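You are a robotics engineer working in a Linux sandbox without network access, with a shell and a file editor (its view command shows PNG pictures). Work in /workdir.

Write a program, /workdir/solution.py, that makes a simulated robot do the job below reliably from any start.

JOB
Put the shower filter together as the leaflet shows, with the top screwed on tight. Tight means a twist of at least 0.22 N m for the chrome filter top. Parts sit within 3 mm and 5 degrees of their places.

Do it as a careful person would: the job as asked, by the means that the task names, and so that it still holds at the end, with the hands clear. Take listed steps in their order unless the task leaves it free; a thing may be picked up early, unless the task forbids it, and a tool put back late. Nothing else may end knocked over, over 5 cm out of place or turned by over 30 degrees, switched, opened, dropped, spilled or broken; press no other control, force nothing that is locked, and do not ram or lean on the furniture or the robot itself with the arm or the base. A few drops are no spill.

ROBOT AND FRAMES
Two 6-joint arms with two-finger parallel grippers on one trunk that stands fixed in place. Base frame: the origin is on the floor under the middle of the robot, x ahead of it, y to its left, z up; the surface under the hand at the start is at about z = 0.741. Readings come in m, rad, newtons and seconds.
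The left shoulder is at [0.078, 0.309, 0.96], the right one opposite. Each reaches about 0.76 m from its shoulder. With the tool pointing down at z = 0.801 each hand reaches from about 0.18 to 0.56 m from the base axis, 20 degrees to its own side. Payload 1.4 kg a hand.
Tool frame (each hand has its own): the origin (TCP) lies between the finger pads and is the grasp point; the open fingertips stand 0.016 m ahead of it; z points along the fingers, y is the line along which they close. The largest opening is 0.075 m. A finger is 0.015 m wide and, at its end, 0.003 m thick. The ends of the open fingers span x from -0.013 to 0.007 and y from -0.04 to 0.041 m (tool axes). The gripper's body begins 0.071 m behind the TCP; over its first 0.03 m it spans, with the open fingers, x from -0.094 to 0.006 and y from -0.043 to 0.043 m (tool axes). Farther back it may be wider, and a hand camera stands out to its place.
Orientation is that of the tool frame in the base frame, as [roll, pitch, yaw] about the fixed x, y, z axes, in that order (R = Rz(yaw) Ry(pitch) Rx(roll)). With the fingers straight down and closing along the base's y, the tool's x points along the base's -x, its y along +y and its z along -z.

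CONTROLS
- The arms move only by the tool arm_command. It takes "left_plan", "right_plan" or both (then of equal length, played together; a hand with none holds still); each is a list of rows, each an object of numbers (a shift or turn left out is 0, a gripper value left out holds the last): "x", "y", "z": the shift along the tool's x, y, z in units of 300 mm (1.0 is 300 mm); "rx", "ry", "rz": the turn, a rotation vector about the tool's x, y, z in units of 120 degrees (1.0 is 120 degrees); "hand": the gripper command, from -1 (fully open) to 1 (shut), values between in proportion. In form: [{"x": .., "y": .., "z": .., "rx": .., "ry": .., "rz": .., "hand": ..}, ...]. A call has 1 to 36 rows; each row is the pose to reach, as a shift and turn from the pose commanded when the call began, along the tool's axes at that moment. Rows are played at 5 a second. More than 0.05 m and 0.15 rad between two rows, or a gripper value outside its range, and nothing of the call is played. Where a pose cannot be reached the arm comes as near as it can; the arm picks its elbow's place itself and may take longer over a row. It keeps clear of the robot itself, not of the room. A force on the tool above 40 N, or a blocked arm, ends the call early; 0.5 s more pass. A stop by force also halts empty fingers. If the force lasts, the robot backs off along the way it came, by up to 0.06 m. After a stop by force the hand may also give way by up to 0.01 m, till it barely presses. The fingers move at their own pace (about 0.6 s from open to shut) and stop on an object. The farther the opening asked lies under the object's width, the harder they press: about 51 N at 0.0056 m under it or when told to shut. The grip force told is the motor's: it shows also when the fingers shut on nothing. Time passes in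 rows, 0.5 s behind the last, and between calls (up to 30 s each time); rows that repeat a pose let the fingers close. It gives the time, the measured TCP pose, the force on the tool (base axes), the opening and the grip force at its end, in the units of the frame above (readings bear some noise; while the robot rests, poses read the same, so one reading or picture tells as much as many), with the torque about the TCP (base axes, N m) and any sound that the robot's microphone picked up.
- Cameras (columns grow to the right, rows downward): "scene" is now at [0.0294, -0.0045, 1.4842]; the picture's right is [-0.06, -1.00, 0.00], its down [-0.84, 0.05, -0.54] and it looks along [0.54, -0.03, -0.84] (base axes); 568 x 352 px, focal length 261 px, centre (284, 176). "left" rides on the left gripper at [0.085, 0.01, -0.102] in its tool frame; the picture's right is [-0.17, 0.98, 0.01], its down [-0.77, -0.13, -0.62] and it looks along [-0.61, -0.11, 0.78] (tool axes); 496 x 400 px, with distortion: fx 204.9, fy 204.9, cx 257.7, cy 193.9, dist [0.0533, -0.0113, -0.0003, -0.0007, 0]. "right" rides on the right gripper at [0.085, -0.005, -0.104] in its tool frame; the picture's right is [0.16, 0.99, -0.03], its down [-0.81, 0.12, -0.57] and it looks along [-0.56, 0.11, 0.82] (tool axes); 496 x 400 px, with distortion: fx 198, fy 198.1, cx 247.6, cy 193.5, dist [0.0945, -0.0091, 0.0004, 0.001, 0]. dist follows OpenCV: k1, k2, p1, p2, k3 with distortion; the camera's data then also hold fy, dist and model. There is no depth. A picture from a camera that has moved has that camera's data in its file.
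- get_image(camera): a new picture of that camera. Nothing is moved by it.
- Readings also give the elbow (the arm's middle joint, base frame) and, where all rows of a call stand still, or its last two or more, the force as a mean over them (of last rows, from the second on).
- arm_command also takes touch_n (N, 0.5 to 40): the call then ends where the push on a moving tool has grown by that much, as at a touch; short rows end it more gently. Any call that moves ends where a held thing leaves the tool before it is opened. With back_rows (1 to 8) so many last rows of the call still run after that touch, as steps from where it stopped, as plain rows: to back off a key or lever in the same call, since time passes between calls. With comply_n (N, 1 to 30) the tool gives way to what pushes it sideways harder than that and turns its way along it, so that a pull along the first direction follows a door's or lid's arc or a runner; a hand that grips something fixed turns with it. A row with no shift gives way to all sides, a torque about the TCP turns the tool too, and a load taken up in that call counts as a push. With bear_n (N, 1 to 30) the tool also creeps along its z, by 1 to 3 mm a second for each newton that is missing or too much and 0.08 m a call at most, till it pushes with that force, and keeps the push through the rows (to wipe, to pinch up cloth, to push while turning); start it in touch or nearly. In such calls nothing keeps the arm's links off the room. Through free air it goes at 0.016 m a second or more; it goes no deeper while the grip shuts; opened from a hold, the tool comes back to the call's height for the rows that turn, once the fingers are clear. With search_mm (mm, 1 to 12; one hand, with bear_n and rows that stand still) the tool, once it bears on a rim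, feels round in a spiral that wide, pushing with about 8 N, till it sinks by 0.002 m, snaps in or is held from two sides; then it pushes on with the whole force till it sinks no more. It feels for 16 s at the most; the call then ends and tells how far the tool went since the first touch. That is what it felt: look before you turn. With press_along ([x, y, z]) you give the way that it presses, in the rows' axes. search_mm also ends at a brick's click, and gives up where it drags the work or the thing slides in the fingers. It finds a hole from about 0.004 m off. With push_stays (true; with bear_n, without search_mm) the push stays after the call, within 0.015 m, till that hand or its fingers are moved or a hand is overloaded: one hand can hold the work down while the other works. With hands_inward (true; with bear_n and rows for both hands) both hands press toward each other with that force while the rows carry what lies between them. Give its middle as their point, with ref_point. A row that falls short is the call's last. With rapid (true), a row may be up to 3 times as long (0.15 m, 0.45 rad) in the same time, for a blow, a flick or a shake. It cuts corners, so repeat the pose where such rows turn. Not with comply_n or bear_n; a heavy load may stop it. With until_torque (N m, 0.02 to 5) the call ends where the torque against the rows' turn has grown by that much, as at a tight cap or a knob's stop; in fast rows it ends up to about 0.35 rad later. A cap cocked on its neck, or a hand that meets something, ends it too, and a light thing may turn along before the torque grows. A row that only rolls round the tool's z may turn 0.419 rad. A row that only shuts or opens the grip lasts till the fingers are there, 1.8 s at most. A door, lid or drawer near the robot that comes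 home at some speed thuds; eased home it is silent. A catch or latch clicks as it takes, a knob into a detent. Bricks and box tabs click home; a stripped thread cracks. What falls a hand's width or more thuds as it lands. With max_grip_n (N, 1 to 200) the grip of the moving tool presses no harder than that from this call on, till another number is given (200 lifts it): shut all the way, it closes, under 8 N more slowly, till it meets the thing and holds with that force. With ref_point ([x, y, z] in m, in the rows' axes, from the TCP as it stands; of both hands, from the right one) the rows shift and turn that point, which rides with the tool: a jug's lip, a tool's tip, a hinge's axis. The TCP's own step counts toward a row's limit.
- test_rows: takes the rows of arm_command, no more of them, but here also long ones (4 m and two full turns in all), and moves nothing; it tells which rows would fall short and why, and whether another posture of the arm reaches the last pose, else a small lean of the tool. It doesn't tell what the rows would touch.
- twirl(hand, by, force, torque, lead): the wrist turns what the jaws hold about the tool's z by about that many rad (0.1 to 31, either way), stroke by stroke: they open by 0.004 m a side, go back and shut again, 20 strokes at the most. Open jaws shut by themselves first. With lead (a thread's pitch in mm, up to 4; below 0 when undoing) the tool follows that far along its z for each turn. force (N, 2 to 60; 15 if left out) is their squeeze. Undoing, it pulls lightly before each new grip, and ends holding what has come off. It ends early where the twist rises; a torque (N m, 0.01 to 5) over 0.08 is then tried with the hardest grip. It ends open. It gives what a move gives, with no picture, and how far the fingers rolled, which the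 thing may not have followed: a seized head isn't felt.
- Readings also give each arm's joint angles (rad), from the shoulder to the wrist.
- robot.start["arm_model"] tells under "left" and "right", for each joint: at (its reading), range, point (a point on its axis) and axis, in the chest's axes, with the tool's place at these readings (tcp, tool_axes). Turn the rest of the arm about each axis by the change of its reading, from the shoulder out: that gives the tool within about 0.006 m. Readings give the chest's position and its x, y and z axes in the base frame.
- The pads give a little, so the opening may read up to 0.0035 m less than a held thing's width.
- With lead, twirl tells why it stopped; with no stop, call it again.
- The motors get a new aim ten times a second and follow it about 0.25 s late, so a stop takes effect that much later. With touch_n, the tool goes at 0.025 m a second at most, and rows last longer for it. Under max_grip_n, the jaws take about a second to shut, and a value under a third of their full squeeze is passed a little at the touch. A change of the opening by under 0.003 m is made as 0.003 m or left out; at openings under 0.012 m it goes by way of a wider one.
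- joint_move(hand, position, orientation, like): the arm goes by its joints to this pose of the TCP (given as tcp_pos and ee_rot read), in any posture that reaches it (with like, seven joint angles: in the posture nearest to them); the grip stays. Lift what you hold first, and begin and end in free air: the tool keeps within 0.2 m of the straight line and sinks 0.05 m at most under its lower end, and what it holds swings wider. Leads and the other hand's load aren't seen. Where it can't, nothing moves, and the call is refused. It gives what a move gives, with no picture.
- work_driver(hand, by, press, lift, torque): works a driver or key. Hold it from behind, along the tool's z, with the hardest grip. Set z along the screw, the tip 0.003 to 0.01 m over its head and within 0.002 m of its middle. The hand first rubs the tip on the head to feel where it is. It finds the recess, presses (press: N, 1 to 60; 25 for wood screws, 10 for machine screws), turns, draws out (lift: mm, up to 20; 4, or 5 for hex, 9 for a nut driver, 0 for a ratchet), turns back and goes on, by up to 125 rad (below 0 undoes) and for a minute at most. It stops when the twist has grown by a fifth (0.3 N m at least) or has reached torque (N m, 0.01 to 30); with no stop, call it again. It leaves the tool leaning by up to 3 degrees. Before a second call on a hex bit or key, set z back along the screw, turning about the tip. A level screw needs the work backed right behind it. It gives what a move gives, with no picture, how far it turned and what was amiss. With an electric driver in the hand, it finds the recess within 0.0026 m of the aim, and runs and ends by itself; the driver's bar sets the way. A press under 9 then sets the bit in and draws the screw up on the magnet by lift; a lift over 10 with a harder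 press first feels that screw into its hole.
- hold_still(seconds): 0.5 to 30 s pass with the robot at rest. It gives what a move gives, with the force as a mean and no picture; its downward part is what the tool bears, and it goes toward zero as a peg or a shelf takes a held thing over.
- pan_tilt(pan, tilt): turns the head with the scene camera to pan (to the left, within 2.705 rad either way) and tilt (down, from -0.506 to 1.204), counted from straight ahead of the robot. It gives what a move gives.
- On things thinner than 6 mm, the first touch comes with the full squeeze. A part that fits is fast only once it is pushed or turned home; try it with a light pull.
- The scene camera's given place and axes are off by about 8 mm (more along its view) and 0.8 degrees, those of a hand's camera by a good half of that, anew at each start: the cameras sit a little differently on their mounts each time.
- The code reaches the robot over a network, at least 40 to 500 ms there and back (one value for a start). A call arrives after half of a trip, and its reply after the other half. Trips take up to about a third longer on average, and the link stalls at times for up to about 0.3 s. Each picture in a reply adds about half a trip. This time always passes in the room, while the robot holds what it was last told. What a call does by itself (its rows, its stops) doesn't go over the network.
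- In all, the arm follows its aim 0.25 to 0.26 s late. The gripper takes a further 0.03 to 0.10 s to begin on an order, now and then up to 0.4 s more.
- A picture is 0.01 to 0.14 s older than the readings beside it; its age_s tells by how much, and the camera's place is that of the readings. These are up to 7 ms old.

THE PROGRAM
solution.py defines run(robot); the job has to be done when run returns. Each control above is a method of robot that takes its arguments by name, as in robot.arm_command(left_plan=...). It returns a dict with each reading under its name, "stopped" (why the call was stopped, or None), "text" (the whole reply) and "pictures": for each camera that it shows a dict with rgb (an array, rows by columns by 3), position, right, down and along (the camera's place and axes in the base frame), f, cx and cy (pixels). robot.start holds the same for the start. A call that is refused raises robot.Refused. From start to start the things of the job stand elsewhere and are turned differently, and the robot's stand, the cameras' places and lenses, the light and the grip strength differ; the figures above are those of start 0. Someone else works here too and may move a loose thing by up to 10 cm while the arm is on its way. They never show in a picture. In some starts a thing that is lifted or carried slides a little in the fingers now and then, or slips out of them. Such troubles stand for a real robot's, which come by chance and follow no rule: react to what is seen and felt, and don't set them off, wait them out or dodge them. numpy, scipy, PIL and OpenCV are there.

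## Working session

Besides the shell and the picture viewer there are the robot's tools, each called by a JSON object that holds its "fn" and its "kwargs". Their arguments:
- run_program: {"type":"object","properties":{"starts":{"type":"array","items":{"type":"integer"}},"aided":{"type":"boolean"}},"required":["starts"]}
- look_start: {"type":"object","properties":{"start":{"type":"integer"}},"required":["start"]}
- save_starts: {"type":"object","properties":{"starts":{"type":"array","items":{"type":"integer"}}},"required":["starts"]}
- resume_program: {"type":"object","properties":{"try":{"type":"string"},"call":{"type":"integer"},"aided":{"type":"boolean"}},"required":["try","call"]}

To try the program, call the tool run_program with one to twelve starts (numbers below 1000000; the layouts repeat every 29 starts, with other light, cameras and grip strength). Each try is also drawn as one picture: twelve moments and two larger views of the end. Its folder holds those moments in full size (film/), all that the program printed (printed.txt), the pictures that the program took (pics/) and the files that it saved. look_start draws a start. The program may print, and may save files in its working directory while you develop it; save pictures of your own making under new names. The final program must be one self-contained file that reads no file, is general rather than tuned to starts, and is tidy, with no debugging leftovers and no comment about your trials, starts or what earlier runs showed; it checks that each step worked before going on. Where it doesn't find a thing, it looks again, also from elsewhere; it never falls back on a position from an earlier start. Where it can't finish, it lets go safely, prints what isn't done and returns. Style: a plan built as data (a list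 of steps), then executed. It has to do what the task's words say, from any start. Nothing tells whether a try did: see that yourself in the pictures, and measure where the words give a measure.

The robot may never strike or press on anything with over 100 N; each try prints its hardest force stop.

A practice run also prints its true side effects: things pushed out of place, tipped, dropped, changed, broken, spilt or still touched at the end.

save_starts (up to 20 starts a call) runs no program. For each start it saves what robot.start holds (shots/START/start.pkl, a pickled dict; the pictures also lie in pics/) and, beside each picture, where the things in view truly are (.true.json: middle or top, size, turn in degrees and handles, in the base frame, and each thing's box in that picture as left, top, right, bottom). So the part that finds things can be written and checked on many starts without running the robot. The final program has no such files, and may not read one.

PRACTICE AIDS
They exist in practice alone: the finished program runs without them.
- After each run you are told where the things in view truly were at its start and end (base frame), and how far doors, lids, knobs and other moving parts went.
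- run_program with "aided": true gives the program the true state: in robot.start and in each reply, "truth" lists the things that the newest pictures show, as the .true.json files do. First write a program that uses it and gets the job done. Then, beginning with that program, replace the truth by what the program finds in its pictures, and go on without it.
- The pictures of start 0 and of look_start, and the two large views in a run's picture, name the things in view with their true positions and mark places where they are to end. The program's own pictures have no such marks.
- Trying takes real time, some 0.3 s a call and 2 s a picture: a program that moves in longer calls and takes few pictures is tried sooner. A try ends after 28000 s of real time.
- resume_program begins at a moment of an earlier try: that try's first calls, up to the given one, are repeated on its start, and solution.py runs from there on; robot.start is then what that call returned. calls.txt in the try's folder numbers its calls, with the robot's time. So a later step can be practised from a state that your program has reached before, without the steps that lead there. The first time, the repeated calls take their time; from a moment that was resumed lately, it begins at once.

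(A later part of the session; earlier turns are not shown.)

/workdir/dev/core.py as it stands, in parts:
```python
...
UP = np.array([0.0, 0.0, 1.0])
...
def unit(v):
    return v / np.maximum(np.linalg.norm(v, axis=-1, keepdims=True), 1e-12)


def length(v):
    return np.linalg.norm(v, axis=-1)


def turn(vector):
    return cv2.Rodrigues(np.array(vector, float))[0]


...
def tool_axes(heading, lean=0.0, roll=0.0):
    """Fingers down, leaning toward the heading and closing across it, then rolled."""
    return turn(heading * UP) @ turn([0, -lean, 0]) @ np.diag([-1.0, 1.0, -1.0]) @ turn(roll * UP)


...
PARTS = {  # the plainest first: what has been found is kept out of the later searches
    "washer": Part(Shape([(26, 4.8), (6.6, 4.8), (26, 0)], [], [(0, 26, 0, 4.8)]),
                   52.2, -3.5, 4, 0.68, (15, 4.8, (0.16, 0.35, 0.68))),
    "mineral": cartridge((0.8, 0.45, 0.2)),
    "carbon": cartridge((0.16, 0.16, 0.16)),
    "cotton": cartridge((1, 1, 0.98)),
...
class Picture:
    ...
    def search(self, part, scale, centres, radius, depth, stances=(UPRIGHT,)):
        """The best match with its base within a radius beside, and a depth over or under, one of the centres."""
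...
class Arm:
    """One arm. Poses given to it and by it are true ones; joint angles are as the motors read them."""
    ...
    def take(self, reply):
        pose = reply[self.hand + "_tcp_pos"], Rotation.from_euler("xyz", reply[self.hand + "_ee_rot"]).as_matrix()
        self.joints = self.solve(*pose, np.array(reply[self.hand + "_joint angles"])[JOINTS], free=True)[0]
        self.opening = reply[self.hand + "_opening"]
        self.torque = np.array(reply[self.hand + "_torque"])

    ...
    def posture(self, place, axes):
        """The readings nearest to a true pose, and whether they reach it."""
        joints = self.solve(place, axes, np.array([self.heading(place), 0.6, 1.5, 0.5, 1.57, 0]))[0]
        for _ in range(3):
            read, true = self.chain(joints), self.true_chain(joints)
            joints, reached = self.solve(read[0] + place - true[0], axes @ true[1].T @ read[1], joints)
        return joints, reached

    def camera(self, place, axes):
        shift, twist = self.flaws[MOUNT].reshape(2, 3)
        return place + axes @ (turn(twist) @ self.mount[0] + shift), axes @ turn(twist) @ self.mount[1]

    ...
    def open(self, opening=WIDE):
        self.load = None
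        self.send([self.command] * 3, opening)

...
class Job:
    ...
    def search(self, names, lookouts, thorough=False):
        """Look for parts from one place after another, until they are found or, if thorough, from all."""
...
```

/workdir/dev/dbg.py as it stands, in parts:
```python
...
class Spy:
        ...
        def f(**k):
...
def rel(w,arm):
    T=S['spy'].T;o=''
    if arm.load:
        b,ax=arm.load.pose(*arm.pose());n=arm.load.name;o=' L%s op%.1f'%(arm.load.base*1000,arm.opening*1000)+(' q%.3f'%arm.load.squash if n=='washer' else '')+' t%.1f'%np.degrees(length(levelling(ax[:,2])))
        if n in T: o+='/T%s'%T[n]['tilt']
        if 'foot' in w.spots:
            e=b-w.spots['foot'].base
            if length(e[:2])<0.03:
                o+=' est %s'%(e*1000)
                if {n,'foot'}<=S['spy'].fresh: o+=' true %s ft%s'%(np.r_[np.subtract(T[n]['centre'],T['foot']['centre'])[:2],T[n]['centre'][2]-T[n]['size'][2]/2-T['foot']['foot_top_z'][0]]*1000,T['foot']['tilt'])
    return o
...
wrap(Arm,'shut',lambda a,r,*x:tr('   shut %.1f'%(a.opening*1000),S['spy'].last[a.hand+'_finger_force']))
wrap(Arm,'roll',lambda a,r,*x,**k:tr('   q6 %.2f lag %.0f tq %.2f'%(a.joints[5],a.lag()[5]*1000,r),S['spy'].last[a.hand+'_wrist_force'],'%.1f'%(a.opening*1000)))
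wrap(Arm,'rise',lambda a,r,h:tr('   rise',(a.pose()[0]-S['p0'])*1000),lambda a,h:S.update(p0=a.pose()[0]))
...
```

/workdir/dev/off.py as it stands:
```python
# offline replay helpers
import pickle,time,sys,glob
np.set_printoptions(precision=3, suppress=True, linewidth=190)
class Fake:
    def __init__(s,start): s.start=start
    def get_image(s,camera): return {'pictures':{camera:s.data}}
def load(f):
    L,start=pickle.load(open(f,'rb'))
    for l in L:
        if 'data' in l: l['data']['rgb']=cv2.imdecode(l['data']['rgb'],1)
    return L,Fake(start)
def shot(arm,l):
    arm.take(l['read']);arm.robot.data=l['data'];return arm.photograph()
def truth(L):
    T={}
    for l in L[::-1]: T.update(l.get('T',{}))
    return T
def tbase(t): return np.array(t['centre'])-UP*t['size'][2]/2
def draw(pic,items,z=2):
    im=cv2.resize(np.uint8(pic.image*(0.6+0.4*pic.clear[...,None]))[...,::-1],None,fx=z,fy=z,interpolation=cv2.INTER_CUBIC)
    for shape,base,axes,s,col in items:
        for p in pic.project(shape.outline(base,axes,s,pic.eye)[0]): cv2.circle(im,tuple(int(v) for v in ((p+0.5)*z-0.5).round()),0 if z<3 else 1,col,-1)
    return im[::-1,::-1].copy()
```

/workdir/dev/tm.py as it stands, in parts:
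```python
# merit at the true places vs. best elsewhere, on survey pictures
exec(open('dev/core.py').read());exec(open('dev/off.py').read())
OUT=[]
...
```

```bash
cd /workdir; awk '$1>=8 && $1<=100' runs/026_start0/trace.txt | cut -c1-150
```

```text
8 STEP find the parts clock 9 real 9
10 look l was75 min103 car101 cot98 foo86 top19 she32 s0.998
12 look l top42 she52 s0.971
14 look l top34 she32 s0.973
16 look l top19 she103 s0.966
19 look r top98 s0.966
21 look r was104 min107 car108 cot93 foo98 top95 she63 s0.965
23 look r was105 foo35 top110 she99 s0.967
25 look r was104 min98 car0 cot81 foo116 top84 she102 s0.966
25 STEP stand the foot where both hands reach it clock 68 real 89
25 pick foot
27 MOVED foot [0.483, -0.078, 0.792] [0.486, -0.025, 0.792] t 0
27 look r foo8 foo102 s0.964
27 SETBACK the foot is no longer where it was foo[486. -25. 741.] t0 y-14.0
27 recover
29 pick foot
31 look r foo112 s0.965
33 reach [-1.6 -0.9 0.6] [0.3 3.7 -2.9]
34 look r foo108 s0.965
36 reach [-2.7 -2.8 -5.8] [-2. 1.3 -7.8]
39 reach [1. 0.7 2.7] [-0.3 1.1 -3.1]
40 look r foo112 s0.964
42 shut 10.8 35.7
43 rise [-5.2 -4.1 10.7]
44 look r foo100 s0.964 L[22.4 0.5 73.6] op10.8 t1.9/T2
44 stand
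46 look r foo91 s0.963 L[22.5 0.3 73.6] op10.8 t1.5/T2
47 reach [2.2 3.2 3.7] [1.9 2.7 -0.9]
50 inspect foot
52 MOVED foot [0.321, -0.005, 0.812] [0.321, -0.003, 0.792] t 0
52 look r foo90 s0.962
52 STEP put in the washer clock 114 real 140
52 pick washer
54 look r was100 s0.965
56 reach [-3.2 -0.7 0.3] [0.6 0.1 -2.]
57 look r was91 s0.967
59 reach [-4.3 -0.8 -4.2] [-3. -0.6 -5.6]
60 reach [-0.7 -0.1 0.8] [-3.6 -0.7 -4.9]
61 look r was86 s0.968
63 shut 49.0 7.1
65 rise [1.2 0.5 21.3]
66 look r was75 was75 s0.968 L[1. 0.5 12.1] op49.0 q0.968 t1.0/T0
68 look r was80 was81 foo109 s0.968 L[1. 0.4 12.2] op49.0 q0.968 t0.2/T1 est [1.7 -2.6 126.2] true [2. -2. 123.5] ft0
68 align
70 look r was80 foo108 s0.967 L[1. 0.4 12.2] op49.0 q0.968 t0.7/T1 est [-1.8 3.6 109.9] true [-2. 4. 107.5] ft0
72 look r was86 foo119 s0.966 L[1. 0.4 12.2] op49.0 q0.968 t0.7/T1 est [0.4 0.4 106.5] true [1. 1. 104.5] ft0
75 rise [1.2 1. 20.9]
76 look r was84 foo100 s0.965 L[2.8 0.5 9.4] op49.9 q0.968 t19.0/T19 est [0. -1.1 122.8] true [2. 2. 118.5] ft0
76 align
78 look r was82 foo108 s0.965 L[2.8 0.5 9.4] op49.9 q0.968 t0.8/T3 est [1.8 -0.1 105.2] true [4. 3. 102.5] ft0
80 look r was82 foo114 s0.965 L[2.7 0.5 9.4] op49.9 q0.968 t0.5/T3 est [1.2 3.2 106.9] true [3. 6. 104.5] ft0
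82 look r was85 foo108 s0.964 L[2.6 0.5 9.4] op49.9 q0.968 t0.5/T3 est [0.8 0.8 106.2] true [3. 4. 104.5] ft0
85 rise [-0.1 0.3 21.5]
86 look r was12 was38 foo103 s0.964 L[2.6 0.5 9.4] op49.9 q0.968 t2.5/T45 est [7.9 6.6 115.3] true [9. 10. 114.5] ft0
86 align
88 look r was12 was36 foo108 s0.964 L[2.6 0.5 9.4] op49.9 q0.968 t0.6/T46 est [-1.3 0.3 106.1] true [0. 4. 105.5] ft0
90 look r was15 was44 foo110 s0.964 L[2.6 0.5 9.4] op49.9 q0.968 t0.6/T43 est [-0.5 -1.5 106.4] true [1. 2. 105.5] ft0
93 rise [0.6 0.7 21.6]
94 look r was6 was38 foo102 s0.963 L[2.6 0.5 9.4] op49.9 q0.968 t2.9/T57 est [4.3 4.5 117.6] true [6. 7. 116.5] ft0
94 align
96 look r was15 was37 foo114 s0.963 L[2.6 0.5 9.4] op49.9 q0.968 t0.6/T56 est [0. -0.4 107.2] true [2. 3. 106.5] ft0
99 rise [1.1 0.9 22.8]
100 look r was53 foo113 s0.963 L[1.4 0.6 2.9] op49.7 q0.968 t53.7/T76 est [2.6 3.2 120.6] true [6. 8. 115.5] ft0
100 align
```

```bash
cd /workdir && awk '$1>=44' runs/026_start1/trace.txt | grep -v reach | cut -c1-150; echo; awk '$1>=60' runs/026_start3/trace.txt | cut -c1-150 | head -40
```

```text
45 inspect foot
47 MOVED foot [0.326, 0.011, 0.81] [0.329, 0.009, 0.791] t 0
47 look l foo88 s1.040
47 STEP put in the washer clock 94 real 121
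47 pick washer
50 look r was100 s1.040
53 look r was89 s1.040
58 look r was79 s1.041
60 shut 52.4 3.0
62 rise [1.3 -0. 21.4]
63 look r was73 was73 s1.040 L[-0.3 0.6 13.] op52.4 q0.980 t0.7/T0
65 look r was79 was81 foo105 s1.039 L[-0.4 0.6 13.] op52.4 q0.980 t0.4/T1 est [-1.9 -3.5 132.9] true [-3. -3. 131.5] ft0
65 align
67 look r was84 foo119 s1.038 L[-0.4 0.6 13.1] op52.4 q0.980 t0.8/T1 est [-1.8 2.6 116.3] true [-3. 4. 114.5] ft0
69 look r was84 foo109 s1.038 L[-0.4 0.6 13.1] op52.4 q0.980 t0.6/T1 est [0.8 1. 113.8] true [0. 2. 112.5] ft0
71 look r was84 foo112 s1.037 L[-0.4 0.7 13.1] op52.4 q0.980 t0.5/T1 est [1. -1. 114.1] true [1. 0. 112.5] ft0
73 look r was82 foo116 s1.037 L[-0.4 0.7 13.1] op52.4 q0.980 t0.6/T1 est [-0.4 0.3 115.] true [-1. 1. 113.5] ft0
76 rise [0.2 -0.2 22.3]
77 look r was53 was58 foo112 s1.037 L[1.6 0.8 9.6] op52.9 q0.980 t18.6/T20 est [-0. -1.3 130.2] true [1. 1. 127.5] ft0
77 align
79 look r was64 was69 foo113 s1.037 L[1.5 0.8 9.5] op52.9 q0.980 t0.2/T5 est [1.9 0.7 113.4] true [3. 3. 112.5] ft0
81 look r was61 was68 foo118 s1.037 L[1.5 0.8 9.5] op52.9 q0.980 t0.4/T5 est [1.1 1.9 114.1] true [2. 5. 113.5] ft0
83 MOVED foot [0.329, 0.009, 0.791] [0.335, 0.014, 0.794] t 8
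84 rise [0. 0.7 21.6]
85 MOVED foot [0.335, 0.014, 0.794] [0.326, 0.01, 0.791] t 0
85 look r was54 was66 foo53 s1.037 L[-0.8 0.8 4.6] op52.9 q0.980 t8.9/T5 est [11.5 12.2 139.3] true [16. 14. 133.5] ft0
85 SETBACK the foot is no longer where it was foo[326. 10. 736.] t0 y-5.0
85 recover
87 look r was66 foo106 s1.036 L[-0.8 0.8 4.6] op52.9 q0.980 t50.0/T41
89 look r was68 foo50 s1.036 L[-0.9 0.8 4.6] op52.9 q0.980 t0.6/T11 est [1.8 1.4 139.6] true [5. 5. 134.5] ft0
89 SETBACK the foot is no longer where it was foo[326. 10. 736.] t0 y-5.0
89 recover
91 look r was66 foo102 s1.036 L[-0.9 0.8 4.6] op52.9 q0.980 t50.1/T41
93 look r was67 foo48 s1.036 L[-0.9 0.8 4.6] op52.9 q0.980 t0.4/T11 est [2.3 0.2 138.4] true [5. 4. 132.5] ft0
93 SETBACK the foot is no longer where it was foo[326. 10. 736.] t0 y-5.0
93 recover
95 look r was66 foo108 s1.035 L[-0.8 0.8 4.6] op52.9 q0.980 t50.0/T41
97 look r was66 foo46 s1.035 L[-0.8 0.8 4.6] op52.9 q0.980 t0.4/T11 est [1.4 -0.1 137.8] true [4. 3. 132.5] ft0
97 SETBACK the foot is no longer where it was foo[326. 10. 736.] t0 y-5.0
97 STEP let go clock 177 real 252
97 recover
97 STEP take the hands away clock 177 real 252
97 stand
99 look r was25 was93 s1.035 L[-0.8 0.7 10.1] op52.9 q0.980 t43.2/T42
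103 inspect washer
105 MOVED washer [0.339, -0.078, 0.773] [0.322, -0.095, 0.739] t 0
105 look r was105 s1.035
106 END was[-4. -105. 0.] t0 y-36.0 min[125. 208. 6.] t0 y73.0 car[217. 187. 6.] t0 y-45.0 cot[150. 152. 6.] t0 y87.0 foo[326. 10. 736.] t0 y-5.0 top[

61 rise [0.3 -0.7 20.]
62 look r was75 was86 s1.007 L[-0.4 0.6 10.6] op51.8 q0.969 t0.3/T0
64 look r was76 was79 foo106 s1.007 L[-0.4 0.6 10.7] op51.8 q0.969 t0.3/T1 est [1.3 1.4 127.] true [1. 3. 125.5] ft0
64 align
66 look r was75 was78 foo110 s1.007 L[-0.4 0.5 10.7] op51.8 q0.969 t1.0/T0 est [-1.2 2.5 112.1] true [-1. 5. 111.5] ft0
68 look r was79 foo111 s1.007 L[-0.4 0.5 10.7] op51.8 q0.969 t0.5/T1 est [0.4 0.8 110.7] true [0. 2. 109.5] ft0
70 look r was82 foo110 s1.007 L[-0.4 0.5 10.8] op51.8 q0.969 t0.8/T1 est [0.2 0.7 111.8] true [0. 2. 110.5] ft0
72 threaded was58 was61 L[-0.5 0.5 10.7] op52.4 q0.969 t0.7/T1 est [-0.1 -0.6 91.9] true [0. 0. 90.5] ft0
72 lower
73 reach [-0.2 -0.2 1.4] [-1.1 -2.7 -5.5]
74 reach [-0. 0.3 -0.8] [-1.1 -2.5 -6.2]
75 reach [-0.3 0.1 0.7] [-1.3 -2.5 -5.5]
76 reach [-0.4 -0.3 -0.8] [-1.7 -2.7 -6.2]
77 reach [0. 0. -1.1] [-1.6 -2.6 -7.1]
79 inspect foot
81 look r sta104 s1.007
81 level washer 23.0 seat 20.0 was[0. -1. 20.] t0 y117.0 foo[333. 0. 746.] t0 y-8.0
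81 SETBACK the washer isn't in its place was[0. -1. 20.] t0 y117.0
81 recover
83 inspect foot
85 look r sta104 s1.006
85 level washer 23.5 seat 20.0 was[0. -1. 20.] t0 y117.0 foo[333. 0. 746.] t0 y-8.0
85 help_down washer
87 reach [-1.9 -2.6 -2.2] [-1.6 -2.2 -5.9]
88 reach [-0.2 -0.3 -0.1] [-1.8 -2.5 -6.]
90 shut 11.6 18.3
90 SETBACK the right fingers didn't get the hold they should
90 recover
92 inspect foot
94 look r sta113 s1.006
94 level washer 23.5 seat 20.0 was[0. 0. 20.] t0 y117.0 foo[327. 5. 746.] t0 y-8.0
94 help_down washer
96 reach [-1.4 -2.4 -2.3] [-1.2 -2. -6.]
97 reach [-0.3 -0.5 -0.2] [-1.4 -2.5 -6.2]
99 shut 60.0 3.2
99 SETBACK the right fingers didn't get the hold they should
99 recover
100 > stopped in row 2 (right hand): the held thing left the tool; the commanded pose is now the measured one
100 SETBACK stopped in row 2 (right hand): the held thing left the tool; the commanded pose is now the measured one top[304. -249. 6.] t0 y128.0
100 STEP let go clock 220 real 284
```

```bash
cd /workdir && python3 dev/show.py c=4 s=400 026_0 72:was 74:was 76:was 84:was 026_1 73:was 75:was 77:was 026_3 72:was && cat > dev/tt.py <<'E'
# tt.py run name n...: truth relative to the foot
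import sys,pickle,numpy as np
np.set_printoptions(precision=1,suppress=True)
L={l['n']:l for l in pickle.load(open(f"runs/{sys.argv[1].replace('_','_start')}/log.pkl",'rb'))[0]}
for n in sys.argv[3:]:
    l=L[min(L,key=lambda k:abs(k-int(n)))];T=l['T'];t=T[sys.argv[2]];h=l['cam']
    print(l['n'],t['centre'],'t',t['tilt'],t['size'],'foot',T['foot']['centre'],T['foot']['tilt'],T['foot']['foot_top_z'],'tcp',l['read'][h+'_tcp_pos'],l['read'][h+'_wrist_force'],[(f['name'][:3],round(f['merit'],2)) for f in l.get('fits',[])])
E
python3 dev/tt.py 026_0 washer 72 74 76;python3 dev/tt.py 026_1 washer 73 75 77; python3 dev/tt.py 026_3 washer 70 72
```

```text
72 [0.322, -0.002, 0.848] t 1 [0.051, 0.051, 0.005] foot [0.321, -0.003, 0.792] 0 [0.741, 0.843] tcp [0.3212, -0.0089, 0.8569] [-1.0, -0.2, 1.0] [('was', np.float64(0.86)), ('min', np.float64(0.0)), ('car', np.float64(0.0)), ('cot', np.float64(0.8)), ('foo', np.float64(1.19))]
74 [0.322, -0.002, 0.842] t 19 [0.051, 0.051, 0.005] foot [0.321, -0.003, 0.792] 0 [0.741, 0.843] tcp [0.3215, -0.0086, 0.8503] [-0.8, -0.7, 5.9] [('was', np.float64(0.01)), ('was', np.float64(0.72))]
76 [0.323, -0.001, 0.862] t 19 [0.051, 0.051, 0.005] foot [0.321, -0.003, 0.792] 0 [0.741, 0.843] tcp [0.3227, -0.0074, 0.8713] [-0.8, 1.0, -0.7] [('was', np.float64(0.85)), ('min', np.float64(0.0)), ('car', np.float64(0.14)), ('cot', np.float64(0.87)), ('foo', np.float64(1.01))]
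73 [0.328, 0.01, 0.852] t 1 [0.055, 0.055, 0.005] foot [0.329, 0.009, 0.791] 0 [0.736, 0.846] tcp [0.32, 0.0099, 0.8671] [0.0, 0.4, 0.9] [('was', np.float64(0.83)), ('min', np.float64(0.97)), ('car', np.float64(0.74)), ('cot', np.float64(0.83)), ('foo', np.float64(1.17)), ('top', np.float64(0.66))]
75 [0.33, 0.011, 0.845] t 20 [0.055, 0.055, 0.005] foot [0.329, 0.009, 0.791] 0 [0.736, 0.846] tcp [0.322, 0.0107, 0.8587] [-1.3, -0.2, 6.3] [('was', np.float64(0.04)), ('was', np.float64(0.47))]
77 [0.33, 0.01, 0.866] t 20 [0.055, 0.055, 0.005] foot [0.329, 0.009, 0.791] 0 [0.736, 0.846] tcp [0.322, 0.0104, 0.8811] [-0.4, -0.1, -2.1] [('was', np.float64(0.54)), ('was', np.float64(0.58)), ('min', np.float64(0.97)), ('car', np.float64(0.85)), ('cot', np.float64(0.78)), ('foo', np.float64(1.12)), ('top', np.float64(0.51))]
70 [0.334, 0.001, 0.859] t 1 [0.054, 0.054, 0.005] foot [0.334, -0.001, 0.799] 0 [0.746, 0.853] tcp [0.3321, 0.0021, 0.8697] [0.3, -0.3, 0.7] [('was', np.float64(0.82)), ('min', np.float64(0.0)), ('car', np.float64(0.86)), ('cot', np.float64(0.79)), ('foo', np.float64(1.11))]
72 [0.334, -0.001, 0.839] t 1 [0.054, 0.054, 0.005] foot [0.334, -0.001, 0.799] 0 [0.746, 0.853] tcp [0.3318, 0.0004, 0.8492] [0.0, 0.9, 1.6] [('was', np.float64(0.59)), ('was', np.float64(0.61))]
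```

View /workdir/view/a.png

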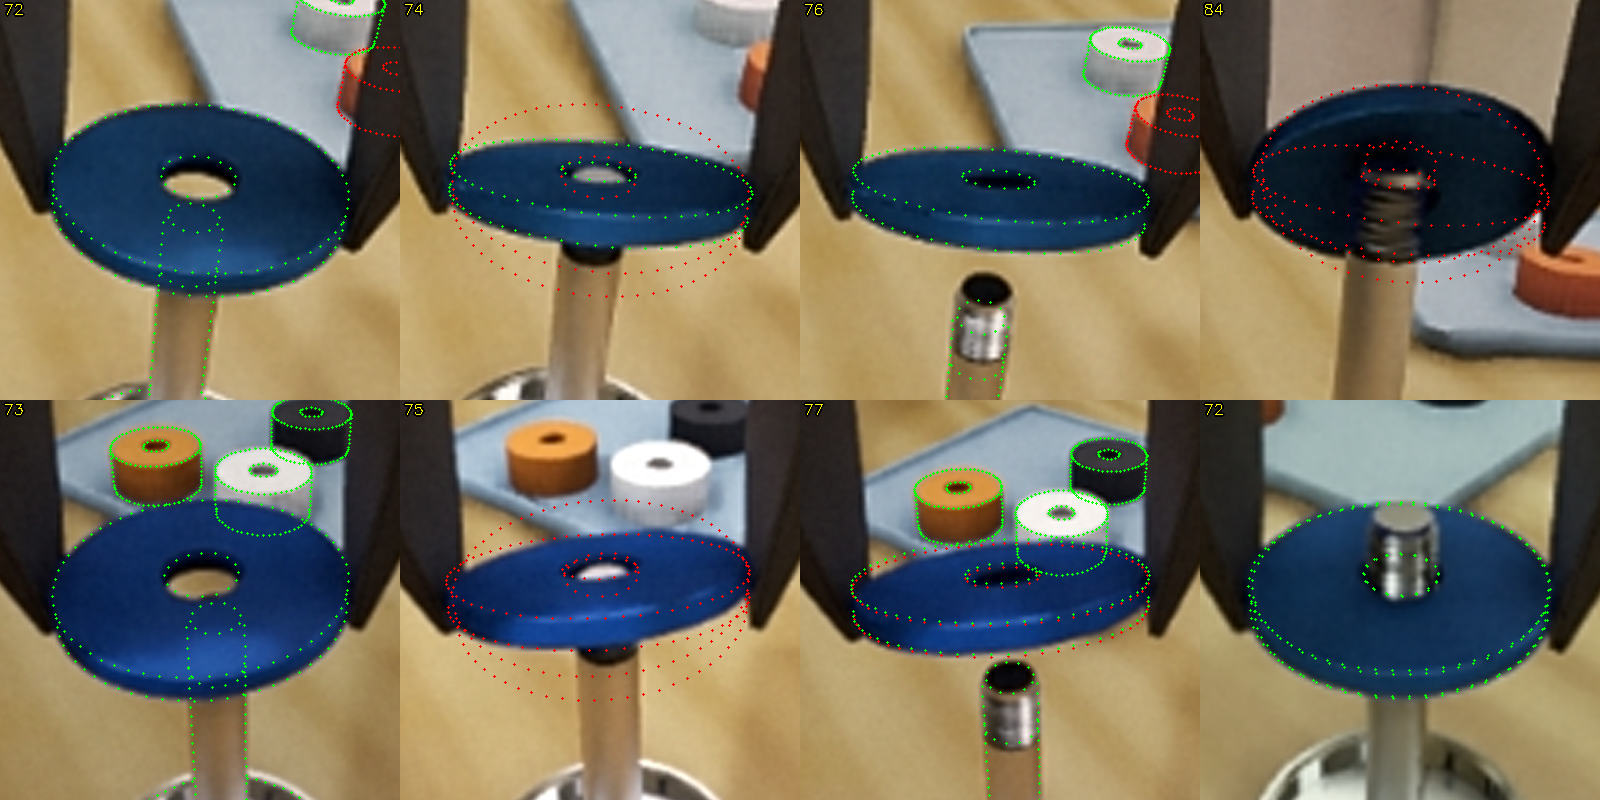

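```bash
cd /workdir && awk '$1>=8' runs/026_start4/trace.txt | grep -vE "reach|recover|rise|shut|inspect|align" | cut -c1-140 | awk '$1<100 || ($1>128 && $1<150) || ($1>195 && $1<222)'
```

```text
8 STEP find the parts clock 7 real 8
10 look l was103 min106 car103 cot95 foo89 top88 she178 s1.002
12 look l was105 min108 car99 cot94 foo102 top63 she125 s0.969
14 look l was90 min106 car99 cot50 foo101 she21 s0.967
16 look l was98 min109 car103 foo123 top38 she118 s0.964
19 look r was101 foo110 top87 she146 s0.964
21 look r was104 foo112 top66 she112 s0.966
23 look r was91 foo97 top58 she0 s0.969
25 look r was95 foo115 top70 she140 s0.968
25 pick foot
28 MOVED foot [0.436, 0.085, 0.798] [0.493, 0.122, 0.798] t 0
28 look l foo9 foo118 s0.968
28 SETBACK the foot is no longer where it was foo[493. 122. 747.] t0 y78.0
30 pick foot
32 look l foo118 s0.967
35 look l foo112 s0.967
39 look l foo106 s0.967
43 look l foo93 s0.967 L[22.6 0.3 74.] op10.8 t1.1/T2
43 stand
45 look l foo85 s0.967 L[22.4 0.1 74.] op10.8 t1.3/T2
51 MOVED foot [0.324, 0.004, 0.819] [0.324, 0.004, 0.798] t 0
51 look l foo99 s0.967
51 STEP put in the washer clock 96 real 119
51 pick washer
54 look r was101 s0.965
57 look r was90 s0.965
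61 look r was82 s0.964
66 look r was73 was73 s0.963 L[0.1 0.6 12.6] op48.6 q0.977 t0.4/T0
68 look r was75 was79 foo107 s0.962 L[0. 0.5 12.7] op48.6 q0.977 t0.3/T1 est [2.5 -3.8 122.] true [2. -3. 121.5] ft0
70 look r was80 foo109 s0.962 L[0.1 0.5 12.8] op48.6 q0.977 t0.8/T1 est [-1. 3. 109.1] true [-1. 4. 108.5] ft0
72 look r was21 was82 foo110 s0.961 L[1.8 0.5 14.7] op48.6 q0.977 t1.2/T1 est [-1.1 -0.9 104.4] true [-1. 1. 102.5] ft0
74 look r was86 foo108 s0.961 L[1.7 0.5 14.7] op48.6 q0.977 t0.6/T1 est [0.9 -0.6 105.7] true [1. 2. 103.5] ft0
76 look r was84 foo105 s0.961 L[1.7 0.6 14.8] op48.6 q0.977 t0.8/T1 est [0.6 -0.2 106.6] true [1. 2. 104.5] ft0
80 look r was91 foo111 s0.960 L[6.3 0.6 7.3] op49.0 q0.977 t19.2/T18 est [-2.8 -4.4 126.] true [1. 2. 119.5] ft0
82 look r was90 foo126 s0.960 L[6.2 0.6 7.4] op49.0 q0.977 t0.9/T2 est [1.2 3.2 107.1] true [6. 10. 104.5] ft0
84 look r was49 was93 foo124 s0.960 L[5.6 0.6 14.8] op49.0 q0.977 t2.2/T2 est [5.1 5.2 102.6] true [7. 8. 101.5] ft0
86 look r was94 foo125 s0.960 L[5.7 0.6 14.9] op49.0 q0.977 t0.3/T0 est [0.3 -0.1 104.6] true [2. 3. 103.5] ft0
88 look r was96 foo127 s0.960 L[5.6 0.7 14.9] op49.0 q0.977 t0.4/T1 est [0.9 1.7 105.3] true [3. 5. 104.5] ft0
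90 MOVED foot [0.324, 0.004, 0.798] [0.329, 0.01, 0.801] t 8
92 MOVED foot [0.329, 0.01, 0.801] [0.322, 0.005, 0.798] t 0
92 look r was104 foo46 s0.960 L[5.6 0.7 14.7] op49.0 q0.977 t3.8/T4 est [10.5 10.9 127.3] true [15. 13. 126.5] ft0
92 SETBACK the foot is no longer where it was foo[322. 5. 747.] t0 y49.0
94 look r was95 foo103 s0.960 L[5.7 0.7 14.7] op49.0 q0.977 t40.0/T40
96 look r was93 foo117 s0.960 L[5.6 0.7 14.7] op49.0 q0.977 t0.6/T1 est [2.3 -1.3 129.3] true [5. 0. 128.5] ft0
98 look r was97 foo125 s0.960 L[5.6 0.7 14.8] op49.0 q0.977 t0.5/T1 est [-0.8 1.8 106.6] true [1. 4. 105.5] ft0
138 look r sta128 s0.959
138 level washer 20.0 seat 20.0 was[0. -1. 19.] t0 y-26.0 foo[324. 7. 747.] t0 y48.0
138 STEP put on the first cartridge clock 239 real 345
138 pick mineral
141 look l min107 s0.960
144 look l min88 s0.960
148 look l min51 min51 s0.960
148 SETBACK the mineral is no longer where it was min[97. 267. 6.] t0 y37.0
198 look l sta84 s0.963
198 level cotton None seat 46.1 cot[62. 358. 6.] t0 y149.0 foo[324. 5. 747.] t0 y49.0
198 pick cotton
200 look l cot97 s0.963
202 look l cot91 s0.963
205 look l cot78 s0.963
210 look l cot16 cot45 s0.963
210 SETBACK the cotton is no longer where it was cot[62. 358. 6.] t0 y149.0
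214 look l sta89 s0.963
214 level cotton None seat 46.1 cot[62. 358. 6.] t0 y149.0 foo[324. 5. 747.] t0 y49.0
214 pick cotton
216 look l cot102 s0.963
218 look l cot91 s0.963
221 look l cot77 s0.963
```

```bash
cd /workdir && python3 dev/show.py c=4 s=400 026_4 70:was 76:was 80:was 86:was 144 148 205 210; awk '$1>=68 && $1<=84 || ($1>=202 && $1<=210)' runs/026_start4/trace.txt | grep -v look; python3 dev/tt.py 026_4 washer 70 72 78 80 82 84 | cut -c1-150
```

```text
68 align
79 rise [-0.4 0.7 22.]
80 align
204 reach [-2.8 -0.4 0.1] [1.8 0.7 -1.3]
207 reach [-3.5 -0. -2.6] [-1.1 0.7 -3.5]
209 reach [0.7 -0.3 0.5] [-1.6 0.5 -3.8]
210 SETBACK the cotton is no longer where it was cot[62. 358. 6.] t0 y149.0
210 recover
70 [0.323, 0.008, 0.858] t 1 [0.051, 0.051, 0.005] foot [0.324, 0.004, 0.798] 0 [0.747, 0.849] tcp [0.3206, 0.0061, 0.8688] [0.1, -0.1, 0.6] [('was', 
72 [0.323, 0.005, 0.852] t 1 [0.051, 0.051, 0.005] foot [0.324, 0.004, 0.798] 0 [0.747, 0.849] tcp [0.3207, 0.0033, 0.8666] [0.1, 0.3, 0.0] [('was', n
78 [0.325, 0.006, 0.848] t 18 [0.051, 0.051, 0.005] foot [0.324, 0.004, 0.798] 0 [0.747, 0.849] tcp [0.323, 0.0044, 0.8612] [-0.5, -1.1, 7.7] [('was',
80 [0.325, 0.006, 0.869] t 18 [0.051, 0.051, 0.005] foot [0.324, 0.004, 0.798] 0 [0.747, 0.849] tcp [0.3228, 0.005, 0.8834] [-0.9, -1.5, -2.2] [('was'
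82 [0.33, 0.014, 0.854] t 2 [0.051, 0.051, 0.005] foot [0.324, 0.004, 0.798] 0 [0.747, 0.849] tcp [0.3261, 0.0099, 0.8655] [-0.7, -0.1, 0.5] [('was', 
84 [0.331, 0.012, 0.851] t 2 [0.051, 0.051, 0.005] foot [0.324, 0.004, 0.798] 0 [0.747, 0.849] tcp [0.3269, 0.0079, 0.8661] [0.1, 0.3, 0.7] [('was', n
```

View /workdir/view/a.png

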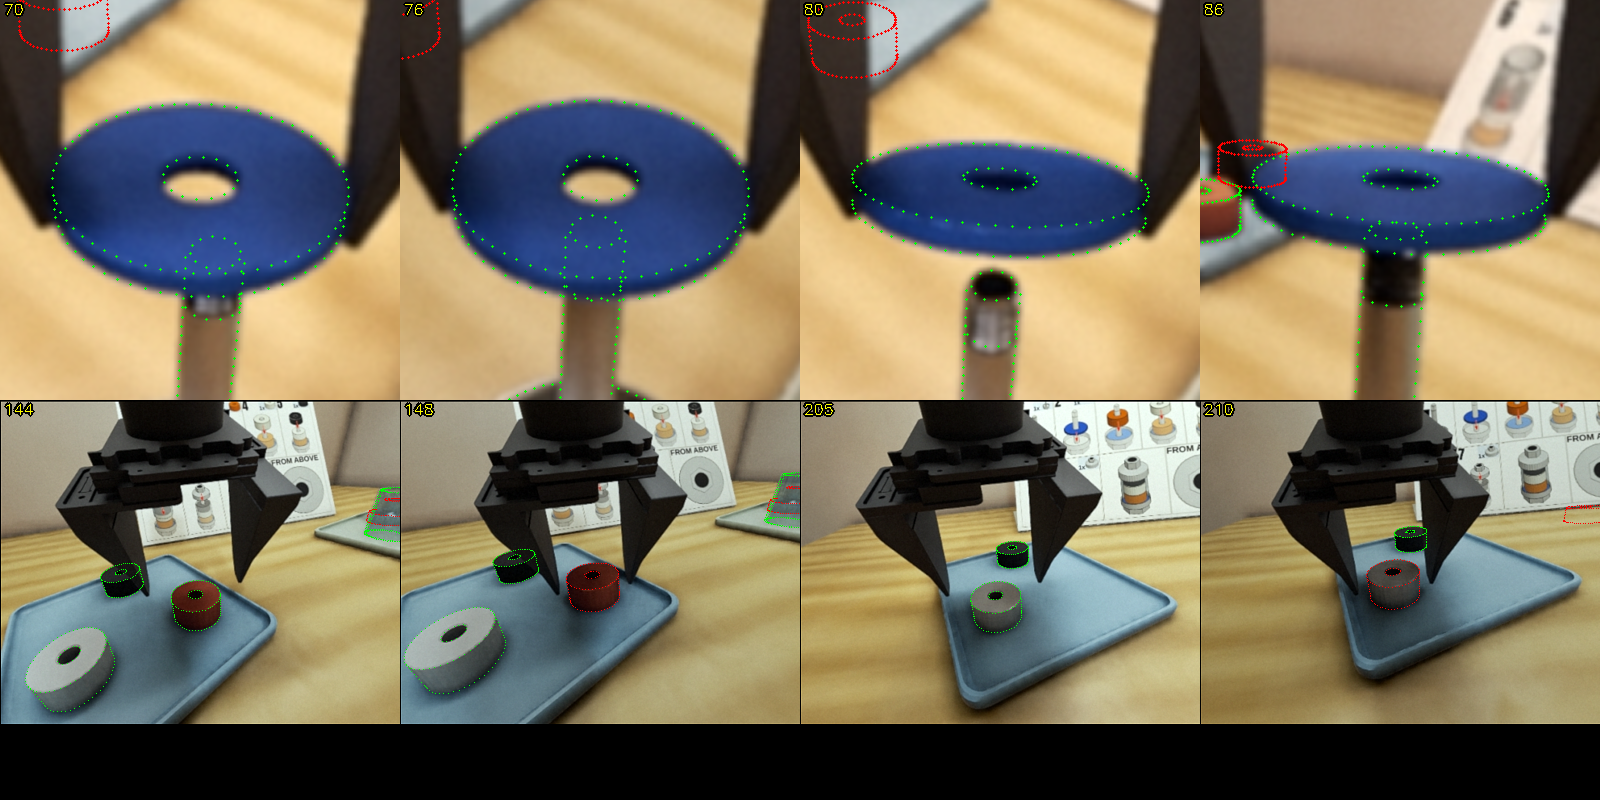

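```bash
cd /workdir && awk '$1>=150 && $1<=192' runs/026_start4/trace.txt | grep -E " L\[|level" | cut -c1-130; cat > dev/t.py <<'E'
exec(open('dev/core.py').read());exec(open('dev/off.py').read())
L,rb=load('runs/026_start4/log.pkl');a=Arm(rb,'left');shot(a,L[0]);print(a.limits)
W=np.array([0.325,0,0.741])
for hd in(-0.8,-0.95,-1.1,-1.25):
  for d in(0.13,0.16,0.19):
    o=[]
    for lean in(0.3,0.45):
      for z in(0.11,0.14):
        p=W+turn(hd*UP)@[-d,0,z];ax=tool_axes(hd,lean);q,ok=a.posture(p,ax);e,c=a.camera(p,ax);r=(W+0.125*UP-e)
        o.append('%s m%.2f D%.0f el%.0f up%.0f'%('ok' if ok else '--',np.minimum(q-a.limits[0],a.limits[1]-q).min(),length(r)*1000,np.degrees(np.arcsin(-unit(r)[2])),np.degrees(np.arctan2((r@c)[1],(r@c)[2]))))
    print(hd,d,p[:2],' | '.join(o))
for n in (148,210):
    l=[l for l in L if l['n']==n][0];f=[f for f in l['fits'] if f['name']==('mineral' if n==148 else 'cotton')][0];p=shot(a,l);p.eye,p.axes=f['eye'],f['cam']
    print(p.search(replace(PARTS[f['name']],mark=()),f['scale'],[f['base']],.012,.008).merit)
E
export OMP_NUM_THREADS=1 OPENBLAS_NUM_THREADS=1; python3 dev/t.py
```

```text
152 level mineral None seat 24.8 min[97. 267. 6.] t0 y37.0 foo[324. 7. 747.] t0 y48.0
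167 look l min88 s0.961 L[4.9 0.6 22.8] op41.9 t0.8/T0
169 look l min94 sta123 s0.961 L[4.9 0.6 23.] op41.9 t0.2/T1 est [-1.3 5. 123.4] true [-1. 2. 120.5] ft0
171 look l min97 sta131 s0.961 L[4.8 0.6 23.1] op41.9 t0.4/T1 est [1.9 0.9 106.1] true [2. -2. 103.5] ft0
173 look l min98 sta127 s0.962 L[4.8 0.6 23.3] op41.9 t0.6/T0 est [0.4 0.6 105.9] true [1. -2. 103.5] ft0
175 threaded min93 L[4.7 0.5 23.4] op41.9 t0.4/T1 est [-0.8 1.1 88.9] true [-1. -1. 86.5] ft0
185 level mineral 25.3 seat 24.8 min[1. 0. 24.] t0 y-7.0 foo[324. 5. 747.] t0 y49.0
[[-2.533 -1.486  0.285 -1.486  0.085 -2.009]
 [ 2.969  2.009  2.804  1.486  3.057  2.009]]
-0.8 0.13 [0.234 0.093] ok m0.47 D261 el15 up16 | ok m0.55 D270 el21 up10 | ok m0.32 D267 el10 up12 | ok m0.40 D274 el16 up5
-0.8 0.16 [0.214 0.115] ok m0.36 D290 el13 up17 | ok m0.44 D298 el19 up12 | ok m0.22 D297 el9 up13 | ok m0.30 D303 el15 up7
-0.8 0.19 [0.193 0.136] ok m0.26 D319 el12 up18 | ok m0.34 D327 el17 up13 | ok m0.13 D326 el8 up13 | ok m0.22 D332 el14 up8
-0.95 0.13 [0.249 0.106] ok m0.48 D261 el15 up16 | ok m0.55 D270 el21 up10 | ok m0.33 D267 el10 up12 | ok m0.40 D274 el16 up5
-0.95 0.16 [0.232 0.13 ] ok m0.37 D290 el13 up17 | ok m0.45 D298 el19 up12 | ok m0.23 D297 el9 up13 | ok m0.31 D303 el15 up7
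-0.95 0.19 [0.214 0.155] ok m0.26 D319 el12 up18 | ok m0.35 D327 el17 up13 | ok m0.13 D326 el8 up13 | ok m0.23 D332 el14 up8
-1.1 0.13 [0.266 0.116] ok m0.50 D261 el15 up16 | ok m0.58 D270 el21 up10 | ok m0.36 D267 el10 up12 | ok m0.44 D274 el16 up5
-1.1 0.16 [0.252 0.143] ok m0.40 D290 el13 up17 | ok m0.48 D298 el19 up12 | ok m0.27 D297 el9 up13 | ok m0.35 D303 el15 up7
-1.1 0.19 [0.239 0.169] ok m0.31 D319 el12 up18 | ok m0.39 D327 el17 up13 | ok m0.19 D326 el8 up13 | ok m0.27 D332 el14 up8
-1.25 0.13 [0.284 0.123] ok m0.55 D261 el15 up16 | ok m0.62 D270 el21 up10 | ok m0.42 D267 el10 up12 | ok m0.50 D274 el16 up5
-1.25 0.16 [0.275 0.152] ok m0.46 D290 el13 up17 | ok m0.54 D298 el19 up12 | ok m0.34 D297 el9 up13 | ok m0.42 D303 el15 up7
-1.25 0.19 [0.265 0.18 ] ok m0.38 D319 el12 up18 | ok m0.46 D327 el17 up13 | ok m0.28 D326 el8 up13 | ok m0.36 D332 el14 up8
0.7988433260287018
0.6602369826427571
```

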